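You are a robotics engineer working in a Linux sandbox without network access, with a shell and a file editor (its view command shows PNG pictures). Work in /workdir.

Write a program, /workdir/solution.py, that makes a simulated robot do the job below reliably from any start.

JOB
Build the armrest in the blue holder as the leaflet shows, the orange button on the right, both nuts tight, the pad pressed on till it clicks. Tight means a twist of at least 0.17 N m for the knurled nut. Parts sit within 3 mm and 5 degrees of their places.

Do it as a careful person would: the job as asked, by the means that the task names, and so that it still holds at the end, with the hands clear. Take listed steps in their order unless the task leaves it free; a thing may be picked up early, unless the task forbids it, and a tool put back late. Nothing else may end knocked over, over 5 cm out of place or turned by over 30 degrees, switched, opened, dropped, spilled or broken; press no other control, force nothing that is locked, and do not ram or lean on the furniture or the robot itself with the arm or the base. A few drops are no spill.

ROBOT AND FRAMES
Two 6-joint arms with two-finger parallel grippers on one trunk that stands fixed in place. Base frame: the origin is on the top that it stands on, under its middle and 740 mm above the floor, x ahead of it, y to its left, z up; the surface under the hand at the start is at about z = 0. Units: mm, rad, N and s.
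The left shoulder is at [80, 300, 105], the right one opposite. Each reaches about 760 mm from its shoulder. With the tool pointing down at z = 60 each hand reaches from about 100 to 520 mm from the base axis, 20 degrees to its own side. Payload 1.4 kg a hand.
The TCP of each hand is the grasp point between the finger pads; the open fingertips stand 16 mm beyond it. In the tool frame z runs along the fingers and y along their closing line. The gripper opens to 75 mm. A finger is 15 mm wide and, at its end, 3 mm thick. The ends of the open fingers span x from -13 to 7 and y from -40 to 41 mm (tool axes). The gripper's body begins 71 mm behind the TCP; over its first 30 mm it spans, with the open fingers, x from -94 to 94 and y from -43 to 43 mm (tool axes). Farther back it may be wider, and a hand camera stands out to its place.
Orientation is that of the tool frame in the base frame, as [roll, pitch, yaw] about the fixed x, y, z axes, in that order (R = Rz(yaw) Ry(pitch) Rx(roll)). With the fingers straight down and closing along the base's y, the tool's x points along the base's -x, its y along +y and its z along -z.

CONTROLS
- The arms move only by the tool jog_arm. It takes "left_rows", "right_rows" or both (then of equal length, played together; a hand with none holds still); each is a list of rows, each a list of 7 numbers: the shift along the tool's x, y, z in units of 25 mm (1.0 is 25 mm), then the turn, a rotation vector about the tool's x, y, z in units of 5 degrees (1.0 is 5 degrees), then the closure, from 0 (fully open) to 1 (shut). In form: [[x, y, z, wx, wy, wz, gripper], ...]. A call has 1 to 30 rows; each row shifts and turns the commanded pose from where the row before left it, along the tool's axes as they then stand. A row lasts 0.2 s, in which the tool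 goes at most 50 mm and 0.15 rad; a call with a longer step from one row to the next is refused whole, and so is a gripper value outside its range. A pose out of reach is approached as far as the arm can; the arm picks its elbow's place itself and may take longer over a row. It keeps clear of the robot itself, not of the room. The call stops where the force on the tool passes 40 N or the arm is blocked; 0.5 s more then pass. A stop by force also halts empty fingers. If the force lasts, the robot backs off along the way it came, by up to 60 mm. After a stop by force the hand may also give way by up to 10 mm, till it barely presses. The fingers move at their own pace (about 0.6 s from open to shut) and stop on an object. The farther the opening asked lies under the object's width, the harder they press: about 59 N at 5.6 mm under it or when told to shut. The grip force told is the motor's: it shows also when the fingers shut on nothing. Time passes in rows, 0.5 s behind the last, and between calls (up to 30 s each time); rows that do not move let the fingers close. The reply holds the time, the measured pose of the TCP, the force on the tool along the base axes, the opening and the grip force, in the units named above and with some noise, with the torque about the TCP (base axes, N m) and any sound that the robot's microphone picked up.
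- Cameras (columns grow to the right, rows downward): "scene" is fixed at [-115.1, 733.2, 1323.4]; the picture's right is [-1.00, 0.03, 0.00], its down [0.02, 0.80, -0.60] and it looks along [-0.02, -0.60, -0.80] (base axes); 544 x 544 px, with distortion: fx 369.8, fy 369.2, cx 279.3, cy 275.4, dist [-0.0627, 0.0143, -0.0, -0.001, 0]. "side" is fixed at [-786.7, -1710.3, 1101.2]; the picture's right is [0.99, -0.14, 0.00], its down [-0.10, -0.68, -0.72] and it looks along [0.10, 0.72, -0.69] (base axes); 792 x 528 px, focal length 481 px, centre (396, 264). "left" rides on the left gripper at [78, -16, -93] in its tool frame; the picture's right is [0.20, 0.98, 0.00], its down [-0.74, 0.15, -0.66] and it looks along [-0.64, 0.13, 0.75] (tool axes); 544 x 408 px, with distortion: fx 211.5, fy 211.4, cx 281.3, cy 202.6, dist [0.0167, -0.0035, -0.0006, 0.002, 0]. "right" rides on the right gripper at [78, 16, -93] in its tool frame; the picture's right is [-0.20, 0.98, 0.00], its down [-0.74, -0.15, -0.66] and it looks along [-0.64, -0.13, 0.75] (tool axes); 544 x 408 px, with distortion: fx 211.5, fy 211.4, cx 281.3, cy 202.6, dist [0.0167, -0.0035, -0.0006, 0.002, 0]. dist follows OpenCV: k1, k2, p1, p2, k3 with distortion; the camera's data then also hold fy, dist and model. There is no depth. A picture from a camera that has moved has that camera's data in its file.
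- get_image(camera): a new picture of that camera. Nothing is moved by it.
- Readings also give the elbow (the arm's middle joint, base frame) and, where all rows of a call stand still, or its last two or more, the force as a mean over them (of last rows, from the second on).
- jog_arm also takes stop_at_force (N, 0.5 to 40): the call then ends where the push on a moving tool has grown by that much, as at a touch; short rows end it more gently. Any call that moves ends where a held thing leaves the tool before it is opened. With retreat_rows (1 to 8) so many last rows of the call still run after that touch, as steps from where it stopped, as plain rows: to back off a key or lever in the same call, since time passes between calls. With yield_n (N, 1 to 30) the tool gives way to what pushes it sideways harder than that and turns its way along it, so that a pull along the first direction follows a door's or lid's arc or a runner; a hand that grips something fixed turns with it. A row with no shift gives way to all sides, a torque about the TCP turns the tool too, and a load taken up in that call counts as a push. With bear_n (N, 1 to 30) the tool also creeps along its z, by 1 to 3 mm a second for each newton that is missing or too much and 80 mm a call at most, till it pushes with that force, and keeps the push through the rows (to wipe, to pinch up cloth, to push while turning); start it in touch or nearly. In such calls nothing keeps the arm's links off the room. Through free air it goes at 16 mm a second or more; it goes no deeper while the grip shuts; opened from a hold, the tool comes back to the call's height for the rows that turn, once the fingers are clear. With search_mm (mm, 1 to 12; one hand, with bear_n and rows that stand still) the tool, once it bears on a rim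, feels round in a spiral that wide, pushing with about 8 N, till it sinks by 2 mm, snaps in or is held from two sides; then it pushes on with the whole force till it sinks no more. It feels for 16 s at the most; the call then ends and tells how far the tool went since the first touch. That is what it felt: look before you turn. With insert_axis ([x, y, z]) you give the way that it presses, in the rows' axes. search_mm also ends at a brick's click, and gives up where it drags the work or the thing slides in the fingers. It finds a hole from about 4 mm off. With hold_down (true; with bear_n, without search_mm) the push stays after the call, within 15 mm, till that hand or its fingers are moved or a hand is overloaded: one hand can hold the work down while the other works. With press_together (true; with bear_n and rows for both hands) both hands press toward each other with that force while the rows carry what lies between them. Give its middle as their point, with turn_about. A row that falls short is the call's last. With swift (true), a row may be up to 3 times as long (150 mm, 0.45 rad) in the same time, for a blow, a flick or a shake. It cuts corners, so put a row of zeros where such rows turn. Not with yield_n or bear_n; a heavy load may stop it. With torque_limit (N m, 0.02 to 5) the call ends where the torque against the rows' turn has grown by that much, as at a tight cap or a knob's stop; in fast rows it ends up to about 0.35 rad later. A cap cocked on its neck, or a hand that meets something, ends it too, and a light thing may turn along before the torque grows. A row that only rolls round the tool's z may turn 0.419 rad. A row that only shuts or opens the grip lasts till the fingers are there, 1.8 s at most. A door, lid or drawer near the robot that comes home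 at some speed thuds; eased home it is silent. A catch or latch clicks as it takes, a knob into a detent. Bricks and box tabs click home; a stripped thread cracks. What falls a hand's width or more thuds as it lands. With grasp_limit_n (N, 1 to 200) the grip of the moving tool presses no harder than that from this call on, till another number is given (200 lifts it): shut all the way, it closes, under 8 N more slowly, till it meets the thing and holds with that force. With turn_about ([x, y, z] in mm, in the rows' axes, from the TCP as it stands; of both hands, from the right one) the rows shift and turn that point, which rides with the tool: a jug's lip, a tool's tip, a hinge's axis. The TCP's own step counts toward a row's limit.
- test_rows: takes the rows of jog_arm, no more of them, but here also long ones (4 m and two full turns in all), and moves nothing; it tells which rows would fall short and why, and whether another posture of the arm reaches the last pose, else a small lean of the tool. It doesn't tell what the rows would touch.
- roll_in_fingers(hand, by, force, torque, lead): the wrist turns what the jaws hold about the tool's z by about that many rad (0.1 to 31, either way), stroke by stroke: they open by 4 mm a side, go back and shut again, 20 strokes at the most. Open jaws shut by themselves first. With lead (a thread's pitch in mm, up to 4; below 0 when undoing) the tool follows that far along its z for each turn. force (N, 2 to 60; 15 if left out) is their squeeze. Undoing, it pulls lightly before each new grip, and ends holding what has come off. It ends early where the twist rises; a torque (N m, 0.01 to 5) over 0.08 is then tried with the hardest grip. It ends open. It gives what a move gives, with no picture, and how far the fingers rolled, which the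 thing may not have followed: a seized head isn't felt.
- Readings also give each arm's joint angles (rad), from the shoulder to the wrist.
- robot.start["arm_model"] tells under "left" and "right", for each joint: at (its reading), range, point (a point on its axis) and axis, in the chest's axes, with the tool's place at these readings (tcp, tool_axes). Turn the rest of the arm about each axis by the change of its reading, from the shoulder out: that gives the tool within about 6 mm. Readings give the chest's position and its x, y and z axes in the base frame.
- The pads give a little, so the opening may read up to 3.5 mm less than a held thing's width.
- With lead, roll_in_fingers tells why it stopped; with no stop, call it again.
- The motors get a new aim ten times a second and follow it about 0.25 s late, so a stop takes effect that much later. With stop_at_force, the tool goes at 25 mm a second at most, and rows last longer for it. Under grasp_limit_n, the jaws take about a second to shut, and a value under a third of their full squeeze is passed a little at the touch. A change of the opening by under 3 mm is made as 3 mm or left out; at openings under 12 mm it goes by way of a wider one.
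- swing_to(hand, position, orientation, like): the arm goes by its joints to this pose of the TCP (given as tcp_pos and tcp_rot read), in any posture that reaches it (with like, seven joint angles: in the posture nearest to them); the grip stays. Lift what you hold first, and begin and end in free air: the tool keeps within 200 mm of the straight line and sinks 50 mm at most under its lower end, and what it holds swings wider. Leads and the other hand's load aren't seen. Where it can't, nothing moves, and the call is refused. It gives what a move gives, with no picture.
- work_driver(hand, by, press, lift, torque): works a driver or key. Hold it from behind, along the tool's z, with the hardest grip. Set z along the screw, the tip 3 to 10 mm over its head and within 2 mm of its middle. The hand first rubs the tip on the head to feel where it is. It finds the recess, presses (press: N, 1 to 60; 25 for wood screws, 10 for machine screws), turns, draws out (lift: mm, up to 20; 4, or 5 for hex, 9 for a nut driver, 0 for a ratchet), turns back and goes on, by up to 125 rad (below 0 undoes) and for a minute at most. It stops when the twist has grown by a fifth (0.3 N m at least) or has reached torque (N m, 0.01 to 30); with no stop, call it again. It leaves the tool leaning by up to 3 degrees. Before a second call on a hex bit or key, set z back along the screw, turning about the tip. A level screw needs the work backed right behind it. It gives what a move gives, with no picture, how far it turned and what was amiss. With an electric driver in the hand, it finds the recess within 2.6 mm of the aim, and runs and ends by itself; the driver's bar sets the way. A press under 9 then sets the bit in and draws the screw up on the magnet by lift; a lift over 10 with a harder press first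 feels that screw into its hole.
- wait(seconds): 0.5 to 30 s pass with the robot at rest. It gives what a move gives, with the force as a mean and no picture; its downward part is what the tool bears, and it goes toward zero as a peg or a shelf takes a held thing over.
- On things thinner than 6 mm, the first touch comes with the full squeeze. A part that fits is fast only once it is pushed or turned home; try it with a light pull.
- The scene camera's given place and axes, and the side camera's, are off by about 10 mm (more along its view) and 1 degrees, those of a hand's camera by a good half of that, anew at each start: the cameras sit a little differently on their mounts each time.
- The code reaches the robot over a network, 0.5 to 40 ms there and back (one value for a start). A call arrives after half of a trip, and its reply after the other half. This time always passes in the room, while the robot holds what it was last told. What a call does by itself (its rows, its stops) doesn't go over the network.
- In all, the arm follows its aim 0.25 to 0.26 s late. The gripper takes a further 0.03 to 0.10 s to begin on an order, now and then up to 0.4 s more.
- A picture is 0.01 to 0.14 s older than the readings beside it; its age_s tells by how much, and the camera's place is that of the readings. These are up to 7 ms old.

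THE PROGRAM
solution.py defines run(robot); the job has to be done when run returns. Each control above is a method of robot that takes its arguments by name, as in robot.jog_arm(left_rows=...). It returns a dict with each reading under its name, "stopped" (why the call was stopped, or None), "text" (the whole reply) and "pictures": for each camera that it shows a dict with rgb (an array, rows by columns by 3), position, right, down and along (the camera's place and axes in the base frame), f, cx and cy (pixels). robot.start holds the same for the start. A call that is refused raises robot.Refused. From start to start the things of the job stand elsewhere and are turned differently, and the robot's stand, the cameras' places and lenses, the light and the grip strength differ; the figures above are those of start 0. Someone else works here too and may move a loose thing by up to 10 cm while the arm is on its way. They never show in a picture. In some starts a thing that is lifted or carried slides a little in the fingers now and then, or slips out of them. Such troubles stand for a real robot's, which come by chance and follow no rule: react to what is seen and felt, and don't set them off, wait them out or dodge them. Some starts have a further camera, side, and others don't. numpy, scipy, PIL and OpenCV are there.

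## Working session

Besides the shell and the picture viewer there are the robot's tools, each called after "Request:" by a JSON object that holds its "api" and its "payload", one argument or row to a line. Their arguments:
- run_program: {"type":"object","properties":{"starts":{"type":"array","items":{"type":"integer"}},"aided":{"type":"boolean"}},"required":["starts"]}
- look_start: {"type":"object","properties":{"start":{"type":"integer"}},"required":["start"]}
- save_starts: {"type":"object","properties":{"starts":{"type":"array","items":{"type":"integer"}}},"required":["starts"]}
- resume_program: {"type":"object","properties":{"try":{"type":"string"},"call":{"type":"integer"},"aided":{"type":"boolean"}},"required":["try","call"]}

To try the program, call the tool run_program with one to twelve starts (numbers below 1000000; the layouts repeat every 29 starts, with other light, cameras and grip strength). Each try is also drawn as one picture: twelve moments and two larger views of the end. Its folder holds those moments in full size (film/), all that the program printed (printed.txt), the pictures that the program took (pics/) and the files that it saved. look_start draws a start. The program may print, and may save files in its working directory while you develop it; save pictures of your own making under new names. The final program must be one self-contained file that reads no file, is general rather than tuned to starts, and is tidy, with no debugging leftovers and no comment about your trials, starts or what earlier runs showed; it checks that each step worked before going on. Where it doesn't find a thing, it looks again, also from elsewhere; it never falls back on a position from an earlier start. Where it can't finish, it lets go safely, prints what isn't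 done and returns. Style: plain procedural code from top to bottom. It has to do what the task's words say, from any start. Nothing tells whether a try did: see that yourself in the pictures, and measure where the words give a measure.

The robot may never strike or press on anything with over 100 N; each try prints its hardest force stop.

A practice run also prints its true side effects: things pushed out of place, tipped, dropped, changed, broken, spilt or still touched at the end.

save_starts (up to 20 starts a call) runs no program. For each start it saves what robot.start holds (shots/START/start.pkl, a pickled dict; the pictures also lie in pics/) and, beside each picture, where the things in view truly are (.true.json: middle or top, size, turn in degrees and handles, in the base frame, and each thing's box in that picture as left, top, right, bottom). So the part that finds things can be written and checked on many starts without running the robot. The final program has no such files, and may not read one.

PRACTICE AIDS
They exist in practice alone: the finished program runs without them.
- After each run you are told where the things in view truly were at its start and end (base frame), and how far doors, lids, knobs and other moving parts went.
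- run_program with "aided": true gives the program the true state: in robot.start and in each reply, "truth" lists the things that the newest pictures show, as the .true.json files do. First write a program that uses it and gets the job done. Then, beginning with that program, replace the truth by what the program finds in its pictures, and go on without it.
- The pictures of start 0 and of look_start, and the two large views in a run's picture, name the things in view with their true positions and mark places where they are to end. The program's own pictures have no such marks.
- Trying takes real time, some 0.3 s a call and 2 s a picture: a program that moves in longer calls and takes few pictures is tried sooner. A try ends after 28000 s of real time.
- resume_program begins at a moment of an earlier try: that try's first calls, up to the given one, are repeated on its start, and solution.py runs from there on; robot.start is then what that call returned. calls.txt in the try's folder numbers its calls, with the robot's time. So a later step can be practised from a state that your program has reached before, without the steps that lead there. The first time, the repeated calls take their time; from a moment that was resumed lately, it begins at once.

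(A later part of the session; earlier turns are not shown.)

```bash
cd /workdir; cat src/f_find.py src/g_plan.py
```

```text
# ---------------------------------------------------------------- finding things

CELL, STEP, WHOLE_TABLE = 3., 4, ((-30, 760), (-640, 640))
ON_TABLE, LOOSE = (1.5, 1.5, 1, .3, .3, 2), (2, 2, 2, 8, 8, 8)


def table_points(shot):
    """Where the lines of sight through a coarse grid of pixels come down to the table."""
    grid = np.mgrid[0:FREE_ROWS:STEP, 0:shot.size[1]:STEP][::-1].transpose(1, 2, 0) + (STEP - 1) / 2
    flat = cv2.undistortPoints(grid.reshape(-1, 1, 2), shot.lens, shot.dist)[:, 0]
    rays = np.c_[flat, np.ones(len(flat))] @ shot.pose[:3, :3].T
    return (shot.pose[:3, 3] + rays * (1 - shot.pose[2, 3]) / np.minimum(rays[:, 2:], -.05)).reshape(*grid.shape[:2], 3)


def colours_of(shot):
    """Each pixel's colour, as compared with the table's in the same picture."""
    if "colours" not in shot.maps:
        colours = np.log(cv2.GaussianBlur(shot.rgb[:FREE_ROWS].astype(np.float32), (0, 0), .6) + 12) @ OPPONENT.T
        points, table = table_points(shot), np.array([4.85, .12, .22])
        near = colours[::STEP, ::STEP][norm(points[..., :2] - (300, 0)) < 650]
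        for width in (.08, .05, .03, .03):
            weights = np.exp(-(((near - table) / (.4, width / 2, width)) ** 2).sum(1) / 2)
            table = (weights @ near + 5 * table) / (weights.sum() + 5)
        shot.maps["colours"] = colours - table.astype(np.float32)
    return shot.maps["colours"]


def likeness(shot, kind):
    """Two maps: how likely each pixel shows that kind of thing, and whether anything known stands in the way."""
    own, table = (np.exp(-(((colours_of(shot) - np.float32(mean)) / np.float32(spread)) ** 2).sum(-1) / 2) / np.prod(spread) ** .5
                  for mean, spread in (COLOURS[kind], COLOURS["table"]))
    points = table_points(shot)
    clear = unhidden(shot, points.reshape(-1, 3), [thing for thing in state.things.values() if not thing.shape.deck])
    clear = cv2.resize(clear.reshape(points.shape[:2]).astype(np.float32), None, fx=STEP, fy=STEP)[:FREE_ROWS]
    clear = cv2.erode(clear, np.ones((7, 7), np.uint8))
    return np.dstack([clear * own / (own + table + .04 / np.prod(COLOURS[kind][1]) ** .5), clear]).astype(np.float32)


def presence(views, points):
    """For rows of points, the share of the views in which they have the colour that is sought."""
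    total = np.zeros(points.shape[:-1] + (2,))
    for shot, maps in views:
        pixels, seen = project(shot, points)
        total += sample(maps, pixels) * (seen * (400 / np.maximum(norm(points - shot.pose[:3, 3]), 250)) ** 2)[..., None]
    return total[..., 0] / (total[..., 1] + .7)


def probes(shape, rest):
    """Points just inside the edges of the resting shape, and points just outside them."""
    shell = max(shape.reach / 6, 5)
    edges = state.rng.choice(len(shape.at), 6000, p=shape.length / shape.length.sum())
    points = shape.at[edges] + state.rng.normal(size=(6000, 3)) * shell * .6
    outside, heights = depth(shape.pieces, points), carry(rest, points)[:, 2]
    inner, outer = outside < -.5, (outside > shell / 3) & (heights > -1)
    if shape.shiny:  # its upright faces mirror the table
        inner &= depth(shape.pieces, points + 4 * rest[2, :3]) > 0
        outer &= abs(heights - np.median(heights[inner])) < shell
    return points[inner][:50], points[outer][:70]


def floor_under(points, *but):
    """The points straight below these on the table, or on the shelf that stands there."""
    floor = points * (1, 1, 0)
    for shelf in standing(*but):
        if shelf.shape.deck:
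            inside = depth(shelf.shape.pieces, carry(inverse(shelf.pose), points * (1, 1, 0) + 3 * UP)) < 0
            floor[..., 2] += shelf.shape.deck * inside
    return floor


def seeds(views, inner, outer, region):
    """The places and headings in the region (x and y spans) at which the inner points, and not the outer, show the colour."""
    height, radius = np.percentile(inner[:, 2], 40), int(norm(np.vstack([inner, outer])[:, :2]).max() / CELL) + 2
    grid = floor_under(np.stack(np.meshgrid(*[np.arange(*span, CELL) for span in region], 0, indexing="ij"), -1)[:, :, 0])
    free = (room_to(standing() + FOOT_PLATES, grid + UP * max(height, 5), 0.) > 3) & (norm(grid[..., :2]) > 62)
    found = presence(views, grid + UP * height).astype(np.float32)
    turns, scores = turn(2, np.linspace(0, 2 * np.pi, 2 * radius, endpoint=False)), []
    for R in turns:
        pattern = np.zeros((2 * radius + 1,) * 2, np.float32)
        for points, weight in ((inner, 1), (outer, -.8)):
            np.add.at(pattern, tuple(((points @ R[:2].T / CELL).round().astype(int) + radius).T), weight / len(points))
        scores.append(cv2.filter2D(found, -1, cv2.GaussianBlur(pattern, (0, 0), .8), borderType=cv2.BORDER_CONSTANT))
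    best = np.max(scores, 0) * free
    peaks = np.argwhere((best == cv2.dilate(best, np.ones((radius + 3,) * 2, np.uint8))) & (best > best.max() * .4))
    peaks = tuple(peaks[np.argsort(-best[tuple(peaks.T)])[:6]].T)
    return frame(grid[peaks], turns[np.array([score[peaks] for score in scores]).argmax(0)])


def new_thing(name, pose):
    return SimpleNamespace(name=name, shape=SHAPES[name.split()[-1]], pose=pose, hand=None, spread=LOOSE, merit=0.)


def half_turned(shape, pose):
    return pose @ frame(shape.middle, turn(2, np.pi)) @ frame(-shape.middle)


def candidates(views, name, region, rest):
    """The likely poses of the named thing in the region, resting that way, as things with a merit."""
    shape, found = SHAPES[KINDS[name]], []
    inner, outer = probes(shape, rest)
    for seed in seeds(views, carry(rest, inner), carry(rest, outer), region):
        near = [view for view in views if project(view[0], carry(seed @ rest, inner))[1].mean() > .4]
        near = sorted(near, key=lambda view: norm((view[0].pose - seed)[:3, 3]))[:10]
        shots = [shot for shot, _ in near]

        def contrast(poses):
            return presence(near, carry(poses, inner)).mean(1) - .8 * presence(near, carry(poses, outer)).mean(1)

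        pose, colour = evolve(seed @ frame(R=turn(2, np.arange(50) * np.pi / 25)) @ rest, shape.middle,
                              (shape.reach / 4, shape.reach / 4, 3, 0, 0, 25), [contrast] * 3)
        if colour < .2 or np.median(room_to(standing(), carry(pose, inner), 0., -np.inf)) < 1:
            continue
        if found and colour < .6 * max(thing.colour for thing in found):
            continue
        for flip in range(1 + (shape.spins == 1)):
            thing = new_thing(name, half_turned(shape, pose) if flip else pose)
            comb(shots[:7], thing, (2 + shape.reach / 8, 2 + shape.reach / 8, 2.5, .3, .3, 9))
            fit(shots, [thing], [(5, 5, 4, 1, 1, 6)], reaches=(4, 3), drift=(.01, .01))
            settle(shots, thing)
            sunk = room_to(standing(), carry(thing.pose, inner), 0., -np.inf).min() < -2
            thing.merit = thing.support * colour * (1 if rest[2, 2] == 1 else .85) * (.3 if sunk else 1)
            thing.colour = colour
            found.append(thing)
    return found


def stand(thing):
    """Stands the thing on what is under it, if it is near one of its ways to rest."""
    shape = thing.shape
    rest = shape.rests[rest_like(shape, thing.pose)]
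    floor, lowest = floor_under(carry(thing.pose, shape.middle), thing), carry(thing.pose, shape.corners)[:, 2].min()
    thing.spread = LOOSE
    if lean_of(shape, rest) @ lean_of(shape, thing.pose) > np.cos(14 * DEG) and abs(lowest - floor[2]) < 9:
        likes = spun(shape, thing.pose)[:, :3, :3] @ rest[:3, :3].T
        R = likes[likes[:, 2, 2].argmax()]
        thing.pose, thing.spread = frame(floor, turn(2, heading(R))) @ rest, ON_TABLE


def adjust(shots, thing):
    """Fits a resting thing, and the cameras' places, to the pictures and notes how well they support it."""
    stand(thing)
    close = [shot for shot in shots if norm(carry(thing.pose, thing.shape.middle) - shot.pose[:3, 3]) < 220]
    for shot in close:
        align(shot, thing)
    fit(shots, [thing], [np.multiply(thing.spread, (2, 2, 1.5, 1, 1, 2))], reaches=(4, 3, 2, 2),
        drift=(.5 + 1.5 * len(close) / max(len(shots), 1), .1))
    thing.support = support(shots, thing)[0]


def settle(shots, thing):
    """Adjusts the thing and puts the cameras back where they were."""
    drifts = [(stance, stance.drift) for shot in shots for stance in shot.stances.values()]
    adjust(shots, thing)
    for stance, drift in drifts:
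        stance.drift = drift
    for shot in shots:
        place_shot(shot)


def lean_of(shape, pose):
    """Which way is up in the shape's axes, as far as it matters for a shape that looks the same when spun."""
    up = pose[2, :3]
    return up if shape.spins == 1 else np.r_[abs(up[:2]), up[2]] if shape.spins == 2 else np.r_[norm(up[:2]), up[2]]


def rest_like(shape, pose):
    """The number of that way to rest which is nearest to the pose."""
    return np.argmax([lean_of(shape, rest) @ lean_of(shape, pose) for rest in shape.rests])


def remember(thing):
    state.things[thing.name] = thing
    state.missing.pop(thing.name, None)


def forget(thing, places):
    """Counts the thing as missing; it is likely to be near those places."""
    del state.things[thing.name]
    state.missing[thing.name] = np.array(places)


def find(shots, name, region=WHOLE_TABLE, least=.45, sure=.67):
    """Seeks a missing thing in the pictures, upright first and in other ways unless it is then sure."""
    views, shape, found = [(shot, likeness(shot, KINDS[name])) for shot in shots], SHAPES[KINDS[name]], []
    for rest in shape.rests + shape.leans:
        found = sorted(found + candidates(views, name, region, rest), key=lambda thing: -thing.merit)
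        if found and found[0].support > sure and found[0].merit > .35 * sure:
            break
    report(name, found)
    if found and found[0].support > least and found[0].merit > .32 * least:
        remember(found[0])
    return name in state.things


def crossings(ties):
    """The points in space at which the rays to common features meet."""
    points = [np.zeros((0, 3))]
    for first, second, a, b in ties:
        meet = abs(ray_misses(first, second, a, b)[0]) < 1
        a, b, base = a @ first.pose[:3, :3].T, b @ second.pose[:3, :3].T, second.pose[:3, 3] - first.pose[:3, 3]
        normal = np.cross(a, b)
        length = (np.cross(base, b) * normal).sum(1) / (normal ** 2).sum(1)
        points.append((first.pose[:3, 3] + a * length[:, None])[meet & (norm(normal) > .15) & (length > 0) & (length < 900)])
    return np.vstack(points)


def find_leaflet(shots, ties):
    """Finds the leaning sheet that most of the common features lie on."""
    points = crossings(ties)
    points = points[(points[:, 2] > 15) & (points[:, 2] < 265)]
    axes = turn(2, np.arange(-90, 91) * DEG)
    ahead, aside, up = np.moveaxis(points @ axes, -1, 0)
    front = ahead - up * 158 / 265
    votes = np.array([np.convolve(np.histogram(row, 400, (200, 1000))[0], np.ones(4), "same") for row in front])
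    if votes.max() < 40:
        return
    best, step = np.unravel_index(votes.argmax(), votes.shape)
    middle = np.percentile(aside[best][abs(front[best] - 200 - 2 * step) < 5], (1, 99)).mean()
    leaflet = new_thing("leaflet", frame(axes[best] @ (200 + 2 * step + 96, middle, 0), axes[best]))
    comb(shots, leaflet, (22, 22, 3, .3, .3, .7))
    settle(shots, leaflet)
    remember(leaflet)


# ---------------------------------------------------------------- choosing grips

BACK_OFF, RISKY = 42., 30.
SWING_LOAD = 2.  # kg mm about the closing line that count as one unit of cost, since they make a part swing in the fingers


def opening_for(width):
    return min(width + 18, FULL_OPENING)


def backed(T, by=BACK_OFF):
    """The tool drawn back along its fingers."""
    return shifted(T, -by * T[..., :3, 2])


def spun(shape, pose):
    """All poses in which the shape looks the same, along a new last batch axis."""
    return pose[..., None, :, :] @ frame(R=turn(2, np.arange(shape.spins) * 2 * np.pi / shape.spins))


def ease(room, radii):
    """The room round spheres as a share of what they should have: little for a fingertip, more for the bulk."""
    return (room / np.minimum(1 + .6 * radii, 12)).min(-1)


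def grips(shape):
    """The ways to grip a shape that stay clear of it, as a table of hand, width, dislike and tool pose in the shape's frame."""
    found, closing = [], (turn(2, -np.pi / 2), np.eye(3), turn(0, np.pi / 2))
    for hand, place in itertools.product(HANDS, shape.sites):
        flips = (0, np.pi) if shape.spins == 1 or place.axis == 2 else (0,)
        R = np.concatenate([closing[place.axis] @ turn(2, flip) @ turn(1, np.arange(72) * 5 * DEG) for flip in flips])
        holds, balls = frame(place.point - R @ (-1, 0, place.bite), R), hand_balls(hand, opening_for(place.width))
        centres = carry(np.array([holds, backed(holds, BACK_OFF / 2), backed(holds)]), balls[:, :3])
        clear = ease(depth(shape.pieces, centres) - balls[:, 3], balls[:, 3]).min(0)
        found += [(hand, place.width, place.dislike + 1 / min(room, 1), hold) for room, hold in zip(clear, holds) if room > .5]
    return np.array(found, [("hand", "U5"), ("width", float), ("dislike", float), ("hold", float, (4, 4))])


def along_path(tools, path):
    """The tool poses drawn back and raised by each pair of distances on the path, along a new first axis."""
    return np.array([shifted(backed(tools, back), UP * rise) for back, rise in path])


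def awkwardness(hand, tools, path, opening, things):
    """A cost for the path at each tool pose: over RISKY if it is barely within reach or clear, infinite if it is not."""
    flat = tools.reshape(-1, 4, 4)
    cost = np.full(len(flat), np.inf)
    able = np.flatnonzero(carry(flat, np.array([(86., 0, -104), (-80, 0, -72)]))[..., 2].min(1) > 18)
    able = able[joint_margin(hand, solve_joints(hand, flat[able])) > 0]
    for batch in np.array_split(able, len(able) // 300 + 1):
        q = solve_joints(hand, along_path(flat[batch], path))
        margin = joint_margin(hand, q).min(0)
        batch, q, margin = batch[margin > .03], q[:, margin > .03], margin[margin > .03]
        centres, radii = arm_balls(hand, q, opening)
        room = ease(room_to(things, centres, radii), radii).min(0)
        clear = room > .2
        room = np.minimum(room[clear], robot_room(hand, centres[:, clear], radii, PARKED).min(0) / 20)
        risk = RISKY * (room < .45) + RISKY * (margin[clear] < .06)
        cost[batch[clear]] = np.where(room > .2, 1 / room.clip(.1, 1.5) + .15 / margin[clear].clip(None, .35) + risk, np.inf)
    return cost.reshape(tools.shape[:-2])


def hold_costs(shape, choices, poses, things, rise=40.):
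    """The cost of each grip for a shape at these poses and their likes, if it comes from or goes up by rise."""
    path, likes = ((0, 0), (BACK_OFF / 2, 0), (BACK_OFF, 0), (0, rise / 2), (0, rise)), spun(shape, poses)
    levers = np.cross(choices["hold"][:, :3, 1], shape.centre - carry(choices["hold"], (0, 0, 5))[:, 0])
    costs = abs(likes[..., 2, :3] @ levers.T) * shape.mass / SWING_LOAD
    for hand, width in np.unique(choices[["hand", "width"]]):
        same = (choices["hand"] == hand) & (choices["width"] == width)
        costs[..., same] += awkwardness(hand, likes[..., None, :, :] @ choices["hold"][same], path, opening_for(width), things)
    return costs


def free_spots(thing, count, kinds):
    """Random poses for the thing on free parts of the table, in the ways to rest that have these numbers."""
    rests, kinds = np.array(thing.shape.rests), state.rng.choice(kinds, 12 * count)
    places = state.rng.uniform((130, -470, 0), (540, 470, 0), (12 * count, 3))
    poses = frame(places, turn(2, state.rng.uniform(0, 2 * np.pi, 12 * count))) @ rests[kinds]
    outlines = carry(poses, thing.shape.outline[::3])
    room = np.minimum(room_to(standing(thing) + FOOT_PLATES, outlines, 0., -np.inf),
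                      room_to([state.things["holder"]], outlines, 14., -np.inf))
    return poses[(room.min(-1) > 25) & (norm(outlines[..., :2]).min(-1) > 100)][:count]


def stopovers(thing, choices, ends, things, count):
    """Free spots at which a grip that suits one end of the move (given by its costs there) suits the spot, too."""
    like_now = rest_like(thing.shape, thing.pose)
    spots, chosen = free_spots(thing, count * 6, [0, like_now, *range(len(thing.shape.rests) if like_now else 1)]), []
    for costs in ends:
        able = np.flatnonzero(costs < costs.min() + RISKY / 2)
        few = choices[state.rng.permutation(able)[:max(3, 24 // thing.shape.spins)]]
        chosen += list(np.argsort(hold_costs(thing.shape, few, spots, things).min((1, 2)))[:count // 2])
    return list(spots[np.unique(chosen)])


def plan_move(thing, goal, rise, later):
    """The first move of the easiest way to the goal, which may lead over places where the thing is gripped anew.

    If the things as they will stand later are given, the thing is only to be set aside until then.
    """
    shape, choices, now = thing.shape, grips(thing.shape), standing(thing)
    always = now + [other for other in later if not any(other is present for present in now)]
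    taking = hold_costs(shape, choices, thing.pose, now)
    poses, costs = [thing.pose, goal], [taking.min(0), hold_costs(shape, choices, goal, later or now, rise).min(0)]
    if not np.isfinite(np.min(costs, 1)).all():
        raise Trouble(f"no hand can take the {thing.name} to its seat")
    for count, enough in ((0, 8), (30, 14), (50, 24), (80, 45), (120, np.inf)):
        if count:
            spots = stopovers(thing, choices, costs[:2], always, count // (4 if shape.spins == ROUND else 1))
            spots += state.stopovers.pop(thing.name, [])
            for first in range(0, len(spots), 10):
                costs += list(hold_costs(shape, choices, np.array(spots[first:first + 10]), always).min(1))
            poses += spots
        table = np.array(costs)
        moves = np.array([(row + table + choices["dislike"]).min(1) for row in table])
        moves[1, 0] += np.inf if later else 0
        lengths, onward = dijkstra(moves, indices=1, return_predecessors=True)
        if lengths[0] < enough:
            break
    else:
        raise Trouble(f"no grip on the {thing.name} leads to its seat")
    best = (table[0] + table[onward[0]] + choices["dislike"]).argmin()
    state.stopovers[thing.name] = [poses[onward[onward[0]]]] if onward[onward[0]] > 1 else []
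    hand, width, _, hold = choices[best]
    return SimpleNamespace(hand=str(hand), width=width, hold=spun(shape, np.eye(4))[taking[:, best].argmin()] @ hold,
                           goal=poses[onward[0]] if onward[0] > 1 else None, cost=lengths[0])
```

```bash
cd /workdir; cat src/h_steer.py src/h_z_look.py
```

```text
# ---------------------------------------------------------------- fine moves

JOINT_SETS = np.array(list(itertools.product((0., 1.), repeat=6)))[1:]


def glide(hand, by, about_point=None, step=9., **options):
    """Shifts and turns the tool by a nudge about a point, on a straight line."""
    arm = state.arms[hand]
    pivot = frame(arm.pose[:3, 3] if about_point is None else about_point)
    count = int(max(norm(by[:3]) / step, norm(by[3:]) / .09)) + 1
    poses = [nudged(pivot, by * (i + 1) / count) @ inverse(pivot) @ arm.pose for i in range(count)]
    q = solve_joints(hand, np.array(poses))
    if joint_margin(hand, q).min() < .02:
        raise Trouble(f"the {hand} arm cannot reach that far")
    return drive(hand, motor_angles(hand, q, arm.way), **options)


def trim(hand, by, point, tolerance, **options):
    """Makes a small nudge with those joints alone that get nearest to it, since each one lands a little off."""
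    arm = state.arms[hand]
    J, wanted = jacobian(hand, arm.q, point) / tolerance[:, None], by / tolerance
    chosen = J * JOINT_SETS[:, None]
    across = chosen.transpose(0, 2, 1)
    moves = np.linalg.solve(across @ chosen + np.eye(6) * 150, (across @ wanted)[..., None])[..., 0]
    costs = ((wanted - moves @ J.T) ** 2).sum(1) + JOINT_SETS @ ((J * LANDING_SPREAD) ** 2).sum(0)
    move = moves[costs.argmin()]
    slack = (np.sign(move) - arm.way) * abs(np.sign(move)) * arm.errors[SLACK]
    return drive(hand, (arm.motors + move - slack)[None], **options)


def steer(hand, goal, tolerance, tries=4):
    """Brings the tool to a pose close by, to within the tolerance (mm, rad) as far as the readings tell."""
    arm = state.arms[hand]
    for _ in range(tries):
        error = gap(arm.pose, goal)
        if (abs(error) < tolerance).all():
            return
        if glide(hand, error) if norm(error[:3]) > 7 else trim(hand, error, arm.pose[:3, 3], tolerance):
            raise Trouble(f"the {hand} hand met something")


def set_fingers(hand, opening, **options):
    """Opens or shuts the fingers; returns the width between them."""
    arm = state.arms[hand]
    arm.closure = float(np.clip(1 - opening / FULL_OPENING, 0, 1))
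    play(hand, still(hand, 1), **options)
    return arm.opening


def park(hand):
    """Takes the arm out of the way."""
    if abs(state.arms[hand].q - PARKED).max() > .15:
        travel(hand, PARKED)


# ---------------------------------------------------------------- looking

def virtual_shot(hand, q):
    """The picture, without its pixels, that the hand's camera would take from there."""
    arm = state.arms[hand]
    stance = SimpleNamespace(hand=hand, motors=motor_angles(hand, q), way=np.zeros(6), opening=arm.opening, burden=arm.burden,
                             drift=np.zeros(6))
    return place_shot(SimpleNamespace(hand=hand, stances={hand: stance, OTHER[hand]: stance_of(OTHER[hand])},
                                      lens=arm.lens, dist=arm.dist, size=arm.size))


def viewpoints(hand, targets, distances, wanted=200):
    """Random joint angles, clear of everything, from which the camera faces one of the targets; and its way to it."""
    arm, draw, count, found = state.arms[hand], state.rng.uniform, 2000, np.zeros((0, 9))
    for _ in range(wanted // 15):
        target = state.rng.choice(targets, count)
        R = pointing(np.arctan2(*(target - FOOT[hand]).T[1::-1]) + draw(-1.6, 1.6, count), draw(-10, 105, count) * DEG,
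                     draw(-1.9, 1.9, count))
        sight = unit(np.c_[draw(-.4, .4, count), draw(-.65, -.3, count), np.ones(count)]) @ arm.mount[:3, :3].T
        sight *= draw(*distances, (count, 1))
        q = solve_joints(hand, frame(target - (R @ (arm.mount[:3, 3] + sight)[..., None])[..., 0], R))
        able = np.flatnonzero(joint_margin(hand, q) > .05)[:250]
        able = able[travel_room(hand, q[able]) > 20]
        found = np.vstack([found, np.c_[q[able], (R[able] @ sight[able, :, None])[..., 0]]])
        if len(found) >= wanted:
            break
    return found[:wanted, :6], found[:wanted, 6:]


def look_over(hand, points, distances, count, subject=None):
    """Takes pictures from those viewpoints which together pin the points down best."""
    park(OTHER[hand])
    q = viewpoints(hand, points, distances, 150 + 50 * count)[0]
    blockers = [thing for thing in state.things.values() if thing is not subject]
    gains = np.zeros((len(q), len(points), 3, 3), np.float32)
    for i, shot in enumerate(virtual_shot(hand, joints) for joints in q):
        rays = shot.pose[:3, 3] - points
        weights = unhidden(shot, points, blockers) * unit(rays)[:, 2].clip(0) * (distances[1] / norm(rays)) ** 2
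        gains[i] = (np.eye(3) - unit(rays)[:, None] * unit(rays)[..., None]) * weights[:, None, None]
    known, chosen, shots = np.eye(3) * .3, [], []
    for _ in range(min(count, len(q))):
        worth = np.log(np.linalg.det(known + gains)).sum(1)
        worth[chosen] = -np.inf
        chosen.append(worth.argmax())
        known = known + gains[chosen[-1]]
    while chosen:
        nearest = chosen.pop(abs(q[chosen] - state.arms[hand].q).max(1).argmin())
        try:
            travel(hand, q[nearest])
        except Trouble:
            continue
        shots.append(take(hand))
    return shots


# ---------------------------------------------------------------- surveying the table

def spots_in(region, step):
    return np.array([(x, y, 10.) for x in np.arange(region[0][0] + step, region[0][1] - step, step)
                     for y in np.arange(region[1][0] + step, region[1][1] - step / 2, step)])


def calibrate(shots, ties, reaches=(10, 8, 6, 4, 3, 2, 2)):
    """Fits the arms' errors and the places of the things found so far to all the pictures."""
    things = [thing for thing in state.things.values() if thing.name not in ("leaflet", "wall")]
    for thing in things:
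        stand(thing)
    fit(shots, things, [np.multiply(thing.spread, (10, 10, .45, 1, 1, 2)) for thing in things], reaches, ties=ties)
    if "leaflet" in state.things:
        settle(shots, state.things["leaflet"])


def take_stock(shots):
    """Calibrates the arms and finds whatever is still missing, the large things first."""
    ties = common_features(shots)
    if "holder" not in state.things:
        fit(shots, [], [], (30, 30, 20, 20, 14, 10, 7, 5, 3, 2, 2), ties=ties)
    if "leaflet" not in state.things:
        find_leaflet(shots, ties)
    for names, least in ((("holder", "pad"), .3), (("column", "cover", "board", "stand", "bracket"), .33), (KINDS, .4)):
        for name in names:
            if name in state.missing and name != "leaflet":
                find(shots, name, least=least, sure=least + .25)
        calibrate(shots, ties)
        if "holder" in state.things and "leaflet" in state.things:
            along = turn(2, heading(state.things["holder"].pose))
            state.things["wall"] = new_thing("wall", frame(state.things["leaflet"].pose[:3, 3] + along @ (110, 0, 0), along))


def around(points, margin):
    """The region of the table that reaches that far beyond the points."""
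    return np.clip(np.c_[points.min(0) - margin, points.max(0) + margin][:2], *np.array(WHOLE_TABLE).T[..., None])


def look_round(region, distances, count):
    """Pictures of a region of the table, up to count from each hand that is near it."""
    spots, shots = spots_in(region, 50), []
    for hand in HANDS:
        own = spots[spots[:, 1] * MIRROR[hand] < 200]
        if len(own) > len(spots) / 3:
            shots += look_over(hand, own, distances, count)
    return shots


def survey():
    """Looks over the table until the holder and the large things are found, and calibrates the arms."""
    shots = []
    for hand in HANDS:
        play(hand, rows_for(hand, [state.arms[hand].motors - (0, .4, 0, 0, 0, 0)]))
    for distances, count in (((250, 520), 13), ((200, 400), 8), ((200, 400), 6)):
        shots += look_round(WHOLE_TABLE, distances, count)
        take_stock(shots)
        if all(SHAPES[KINDS[name]].reach < 40 for name in state.missing):
            break
    if "holder" in state.missing or "leaflet" in state.missing:
        raise Trouble("the holder and the leaflet are not both to be seen")
    holder = state.things["holder"]
    for hand in HANDS:
        shots += look_over(hand, carry(holder.pose, holder.shape.outline), (120, 240), 4, holder)
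    calibrate(shots, common_features(shots), (6, 4, 3, 2, 2))
    note(state.reading)
    for name in list(state.missing):
        if not find(shots, name) and name in ("board", "stand"):
            del state.missing[name]


def seek(name):
    """Looks for a missing part, first round where it was last, then all over the table."""
    last = state.missing[name]
    rounds = [(WHOLE_TABLE, (200, 400), 10), (WHOLE_TABLE, (150, 330), 13)]
    for region, distances, count in rounds if last is None else [(around(last, 150), (170, 320), count) for count in (5, 8)] + rounds:
        if find(look_round(region, distances, count), name, region):
            return
    raise Trouble(f"the {name} is nowhere to be seen")


def find_hole(shots, column):
    """Turns the column's model end for end if the hole for the button shows better on the other side."""
    adjust(shots, column)
    poses, shown = (column.pose, half_turned(column.shape, column.pose)), []
    for pose in poses:
        column.pose = pose
        shown.append(support(shots, column, holes_only=True)[0])
    print("  holes", np.array(shown))
    column.pose = poses[int(shown[1] > shown[0] + .15)]


def inspect(name):
    """Makes sure from close by where a loose part is and how it rests."""
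    thing = state.things[name]
    shape, outline = thing.shape, carry(thing.pose, thing.shape.outline)
    hand = min(HANDS, key=lambda hand: abs(norm(outline.mean(0) - FOOT[hand]) - 250))
    shots = look_over(hand, outline, (125 + shape.reach / 2, 180 + shape.reach), 3, thing)
    settle(shots, thing)
    if shape.spins == ROUND or thing.support < .62:
        forget(thing, outline)
        if not find(shots, name, around(outline, 20), least=.52, sure=1):
            raise Trouble(f"the {name} is not where it was")
    thing = state.things[name]
    print("  inspect", name, hand, len(shots), carry(thing.pose, shape.middle), round(np.arccos(thing.pose[2, 2]) / DEG), thing.spread is LOOSE, round(thing.support, 2))
    if name == "column":
        find_hole(shots, thing)
```

```bash
cd /workdir; cat src/i_handle.py
```

```text
# ---------------------------------------------------------------- watching

IN_HAND, ON_SEAT = (2.5, 1.5, 2.5, 2.5, 4, 2.5), (2, 2, 1, .8, .8, 1)
SLIP, LOOSE_ARM = (6, .3, 6, .5, 6, .5), (1.3, .35)
BETWEEN_PADS = np.array([0., 0., 5.])


def take_post(hand, thing, base, joint, tool_poses):
    """Puts this hand where its camera sees the joint from the side, clear of the other hand at those poses."""
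    worker = state.arms[OTHER[hand]]
    centres, radii = arm_balls(worker.hand, solve_joints(worker.hand, np.array(tool_poses)), FULL_OPENING)
    swept = np.column_stack([centres[:, 1::2].reshape(-1, 3), np.tile(radii[1::2], len(centres))])
    outline = carry(np.array(tool_poses) @ thing.pose, thing.shape.outline).reshape(-1, 3)
    swept = np.vstack([swept[np.isfinite(swept[:, 0])], np.c_[outline, np.full(len(outline), 12)]])
    own_sight = unit(joint - (worker.pose @ worker.mount)[:3, 3])
    for distances in ((130, 200), (190, 300), (280, 420)):
        q, sights = viewpoints(hand, joint[None], distances)
        clear = room_between(*arm_balls(hand, q, state.arms[hand].opening), swept) > 20
        q, sights = q[clear], sights[clear]
        sideways = norm(np.cross(unit(sights), own_sight)) + 2 * abs(np.cross(unit(sights), own_sight)[:, 2])
        worth = sideways * norm(sights[:, :2]) / norm(sights) ** 2
        ranked = []
        for i in np.argsort(-worth)[:14]:
            shot = virtual_shot(hand, q[i])
            seen = [part.shape.length[visible_edges(shot, part)[0]].sum() / part.shape.length.sum() for part in (thing, base)]
            ranked.append((worth[i] * np.prod(seen), i))
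        for merit, i in sorted(ranked, reverse=True)[:3]:
            try:
                if merit > 0:
                    return travel(hand, q[i])
            except Trouble:
                continue
    return None


# ---------------------------------------------------------------- picking up and setting down

GRIP_TOLERANCE = np.array([1.5, 1.5, 1.2, .03, .03, .03])


def back_off(hand, opening, by=BACK_OFF):
    """Opens the fingers and draws them back."""
    arm = state.arms[hand]
    set_fingers(hand, opening)
    while by > 5 and joint_margin(hand, solve_joints(hand, backed(arm.pose, by))) < .03:
        by -= 8
    glide(hand, gap(arm.pose, backed(arm.pose, by)), step=14)


def unload(hand):
    """Counts the hand as empty; returns what it held."""
    arm = state.arms[hand]
    thing, arm.load, arm.burden = arm.load, None, np.zeros(4)
    thing.pose, thing.hand = arm.pose @ thing.pose, None
    return thing


def check_grip(hand):
    """Gives the held thing up for lost if the fingers have shut."""
    arm = state.arms[hand]
    if arm.opening < arm.grip * .4:
        thing = unload(hand)
        forget(thing, [thing.origin, thing.pose[:3, 3]])
        raise Trouble(f"the {thing.name} has slipped out of the fingers")


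def pick_up(thing, move):
    """Grips the thing as planned and lifts it."""
    hand, arm = move.hand, state.arms[move.hand]
    park(OTHER[hand])
    hold, expected = move.hold, thing.pose
    arm.closure = 1 - opening_for(move.width) / FULL_OPENING
    travel(hand, solve_joints(hand, backed(thing.pose @ hold)))
    for stand_off in (12, 0):
        shot = take(hand)
        recover([shot], thing, thing.spread, (3, 3, 1.5, .3, .3, 1), [thing.pose], .55)
        shown, length = support([shot], thing)
        print("  pick", thing.name, np.array((shown, length)), gap(expected, thing.pose) / (1, 1, 1, DEG, DEG, DEG), state.robot.n)
        if shown < (.4 if thing.shape.coiled else .48) and length > 30:
            thing.pose = expected
            raise Trouble(f"the {thing.name} is not where it was")
        steer(hand, backed(thing.pose @ hold, stand_off), GRIP_TOLERANCE * (1 + stand_off / 6))
    arm.grip = set_fingers(hand, 0)
    print("  width", arm.grip, gap(arm.pose, thing.pose @ hold))
    if not max(move.width - 4.5, 2) < arm.grip < move.width + 2:
        back_off(hand, max(opening_for(move.width), min(arm.grip + 8, FULL_OPENING)))
        raise Trouble(f"the {thing.name} is not between the fingers")
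    thing.origin, held = thing.pose[:3, 3], inverse(arm.pose) @ thing.pose
    thing.pose = shifted(inverse(hold), (held @ hold)[:3, 3] * (1, 0, 1))
    thing.hand, arm.load = hand, thing
    arm.burden = thing.shape.mass * np.r_[carry(thing.pose, thing.shape.centre), 1]
    arm.lag[-1], arm.lag_doubt[-1], arm.lag_doubt[:, -1], arm.lag_doubt[-1, -1] = 1, 0, 0, LAG_SPREAD[-1] ** 2
    glide(hand, np.r_[0, 0, 36, 0, 0, 0.])
    look_at_load(hand)


def look_at_load(hand, shot=None):
    """Measures with the hand's own camera how the held thing sits in the fingers; returns how far it has slid."""
    check_grip(hand)
    arm = state.arms[hand]
    thing, before = arm.load, arm.load.pose
    swings = np.array((0, 0, 14, -14, 28, -28, 42, -42, 56, -56, 70, -70, 84, -84)) * DEG
    guesses = frame(BETWEEN_PADS, turn(1, swings)) @ frame(-BETWEEN_PADS) @ before
    recover([shot or take(hand)], thing, IN_HAND, SLIP, [] if thing.shape.coiled else guesses, .72)
    arm.burden = thing.shape.mass * np.r_[carry(thing.pose, thing.shape.centre), 1]
    print("  in hand", round(thing.support, 2), gap(before, thing.pose) / (1, 1, 1, DEG, DEG, DEG), state.robot.n)
    return norm(carry(thing.pose, thing.shape.corners) - carry(before, thing.shape.corners)).max()


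def let_go(hand):
    """Opens the fingers round the held thing and draws them back."""
    arm = state.arms[hand]
    check_grip(hand)
    arm.burden = np.zeros(4)
    drive(hand, arm.motors[None])
    unload(hand)
    back_off(hand, opening_for(arm.grip + 1))


def costs_at(hand, goals, rise):
    """How awkward it is to lower the held thing by rise onto each of the goals and to let go of it there."""
    arm = state.arms[hand]
    return awkwardness(hand, goals @ inverse(arm.load.pose), ((0, 0), (BACK_OFF, 0), (0, rise)), arm.opening + 8, standing())


def aim_for(hand, goal, rise):
    """Of the like poses of the held thing at the goal, the one that suits the arm best."""
    thing = state.arms[hand].load
    goals = spun(thing.shape, goal)
    costs, tools = costs_at(hand, goals, rise), goals @ inverse(thing.pose)
    margins = joint_margin(hand, solve_joints(hand, along_path(tools, ((0, 0), (0, rise))))).min(0)
    if margins.max() < .02:
        raise Trouble(f"the {thing.name} is held in a way that does not suit its place")
    return goals[costs.argmin() if np.isfinite(costs.min()) else margins.argmax()]


def hover(hand, goal, rise, more=(0,)):
    """Carries the held thing to rise above the goal, or more if it can; returns the like of the goal that it is over."""
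    thing = state.arms[hand].load
    for _ in range(4):
        goal = aim_for(hand, goal, rise)
        q = solve_joints(hand, shifted(goal, UP * np.add(rise, more)[:, None]) @ inverse(thing.pose))
        travel(hand, q[joint_margin(hand, q) > .02][0])
        if look_at_load(hand) < 8:
            return goal
    raise Trouble(f"the {thing.name} keeps sliding in the fingers")


def set_on_table(hand, spot):
    """Lowers the held thing until the table bears it and lets go."""
    arm = state.arms[hand]
    park(OTHER[hand])
    thing, spot = arm.load, hover(hand, spot, 25)
    steer(hand, shifted(spot, UP * 5) @ inverse(thing.pose), GRIP_TOLERANCE * 1.5)
    glide(hand, gap(arm.pose, shifted(spot, UP * -3) @ inverse(thing.pose)), step=4, free=False)
    print("  on table", gap(arm.pose @ thing.pose, spot))
    let_go(hand)
    thing.pose, thing.spread = shifted(spot, (thing.pose - spot)[:3, 3] * (1, 1, 0)), ON_TABLE


def lift_clear(hand):
    """Lifts the held thing off whatever it is on."""
    arm, rises = state.arms[hand], np.arange(0., 140, 5)
    look_at_load(hand)
    tools = shifted(arm.pose, UP * rises[:, None])
    room = room_to(standing(), carry(tools @ arm.load.pose, arm.load.shape.outline), 0.).min(-1)
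    room[joint_margin(hand, solve_joints(hand, tools)) < .03] = -np.inf
    if room[0] < 8 and np.isfinite(room.max()):
        glide(hand, np.r_[UP * rises[room.clip(None, 8).argmax()], 0, 0, 0], free=False)


def put_down(hand):
    """Sets the held thing on a free part of the table; if the grip allows no better, aslant, to settle by itself."""
    thing = state.arms[hand].load
    lift_clear(hand)
    for slant in (0, 20, 40, 70):
        spots = free_spots(thing, 200, range(len(thing.shape.rests)))
        axes = turn(2, state.rng.uniform(0, 2 * np.pi, len(spots)))
        spots = frame(spots[:, :3, 3], axes @ turn(0, slant * DEG) @ axes.transpose(0, 2, 1) @ spots[:, :3, :3])
        spots = shifted(spots, -UP * carry(spots, thing.shape.corners)[..., 2:].min(1))
        costs = costs_at(hand, spun(thing.shape, spots), 25).min(-1) - 4 * spots[:, 2, 2]
        if costs.min() < RISKY / 2:
            set_on_table(hand, spots[costs.argmin()])
            return slant and forget(thing, [thing.pose[:3, 3]])
    raise Trouble(f"there is no place to put the {thing.name} down")


# ---------------------------------------------------------------- guiding a part onto its seat

def bring_over(hand, base, step):
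    """Takes the held thing to just above the base and posts the other hand to watch; returns the seat on the base."""
    arm = state.arms[hand]
    low = hover(hand, shifted(base.pose @ step.seat, UP * step.stop), step.entry + 7 - step.stop, (25, 15, 5, 0))
    seat, tool = shifted(low, -UP * step.stop), low @ inverse(arm.load.pose)
    height = (arm.pose @ arm.load.pose - seat)[2, 3]
    steer(hand, shifted(tool, UP * (min(step.entry + 12, height) - step.stop)), GRIP_TOLERANCE * 3)
    take_post(OTHER[hand], arm.load, base, seat[:3, 3] + UP * step.entry, [arm.pose, tool, backed(tool)])
    return inverse(base.pose) @ seat


def measure(hand, base, seat, first=False):
    """Looks with both cameras; returns the nudge that would seat the held thing, and where that thing is."""
    check_grip(hand)
    thing, shots = state.arms[hand].load, [take(hand), take(OTHER[hand])]
    if support(shots[:1], thing)[0] < max(thing.support - .12, .55) and not thing.shape.coiled:
        look_at_load(hand, shots[0])
    for shot in shots:
        if support([shot], base)[0] < .6:
            align(shot, base)
    fit(shots, [thing, base], [np.multiply(IN_HAND, .5), ON_SEAT], (8, 5, 3, 3, 2, 2) if first else (5, 3, 2, 2), LOOSE_ARM)
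    now = pose_in(shots[0], thing)
    error = gap(now, base.pose @ seat)
    print("  guide", thing.name, (error / (1, 1, 1, DEG, DEG, DEG)).round(1), [[float(round(support([s], t)[0], 2)) for s in shots] for t in (thing, base)], state.robot.n)
    if norm(error[:2]) > 20 or norm(error[3:5]) > 14 * DEG:
        raise Trouble(f"the {thing.name} has slid in the fingers")
    return error, now[:3, 3]


def enter(hand, base, seat, step):
    """Lines the held thing up above the point where it meets the base, and lowers it a little beyond that point."""
    shape = state.arms[hand].load.shape
    tolerance = np.array([step.play, step.play, 2.5, .02, .02, .1 if shape.spins == ROUND else step.play / shape.reach])
    for attempt in range(12):
        error, point = measure(hand, base, seat, first=not attempt)
        ready = attempt and -error[2] < step.entry + 7 and (abs(error / tolerance)[[0, 1, 3, 4, 5]] < 1 + attempt / 8).all()
        error[2] += max(step.entry - 7, step.stop - 1) if ready else step.entry + 3.5
        if trim(hand, error, point, tolerance, free=not ready and error[2] < 2.5):
            break
        if ready:
            return
    raise Trouble(f"the {step.name} cannot be lined up")


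def lower(hand, base, seat, step):
    """Lowers the held thing along its guide as long as it follows; returns whether it got down, and its height."""
    lowest, eased = np.inf, False
    for _ in range(10):
        error, point = measure(hand, base, seat)
        height, aside = -error[2], norm(error[:2])
        stalled, inside = height > lowest - .5, height < step.entry - 2.5
        if aside > (2 + step.play + (step.entry - height) / 30 if inside else 1.5 * step.play) or stalled and not inside:
            break
        if height < step.stop + 1.2 or stalled and height < step.stop + 4:
            return True, height
        askew = inside and norm(error[3:5]) > .025 and not eased
        down = 0 if askew else min(height - step.stop + 3, 8 + (step.entry - height) * .6 if inside else 4)
        lowest, eased = min(lowest, height), askew
        if glide(hand, np.r_[error[:2], -down, error[3:]], point, step=5, free=False):
            raise Trouble(f"the {step.name} was stopped on its way down")
    return False, height


def slide_on(hand, base, seat, step):
    """Lines the held thing up and lowers it as far as the step says, backing up where it meets the rim."""
    for _ in range(3):
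        enter(hand, base, seat, step)
        down, height = lower(hand, base, seat, step)
        if down:
            return
        glide(hand, np.r_[UP * (step.entry + 4 - height), 0, 0, 0], free=False)
    raise Trouble(f"the {step.name} does not go onto the {step.base}")


def guide_on(hand, step):
    """Guides the held thing onto its base and lets go; after a failure the other hand watches from elsewhere."""
    base = state.things[step.base]
    for tries_left in (2, 1, 0):
        seat = bring_over(hand, base, step)
        try:
            slide_on(hand, base, seat, step)
            return let_go(hand)
        except Trouble as trouble:
            if not (tries_left and state.arms[hand].load):
                raise
            print(f"Trying again: {trouble}.")
            lift_clear(hand)
            park(OTHER[hand])
```

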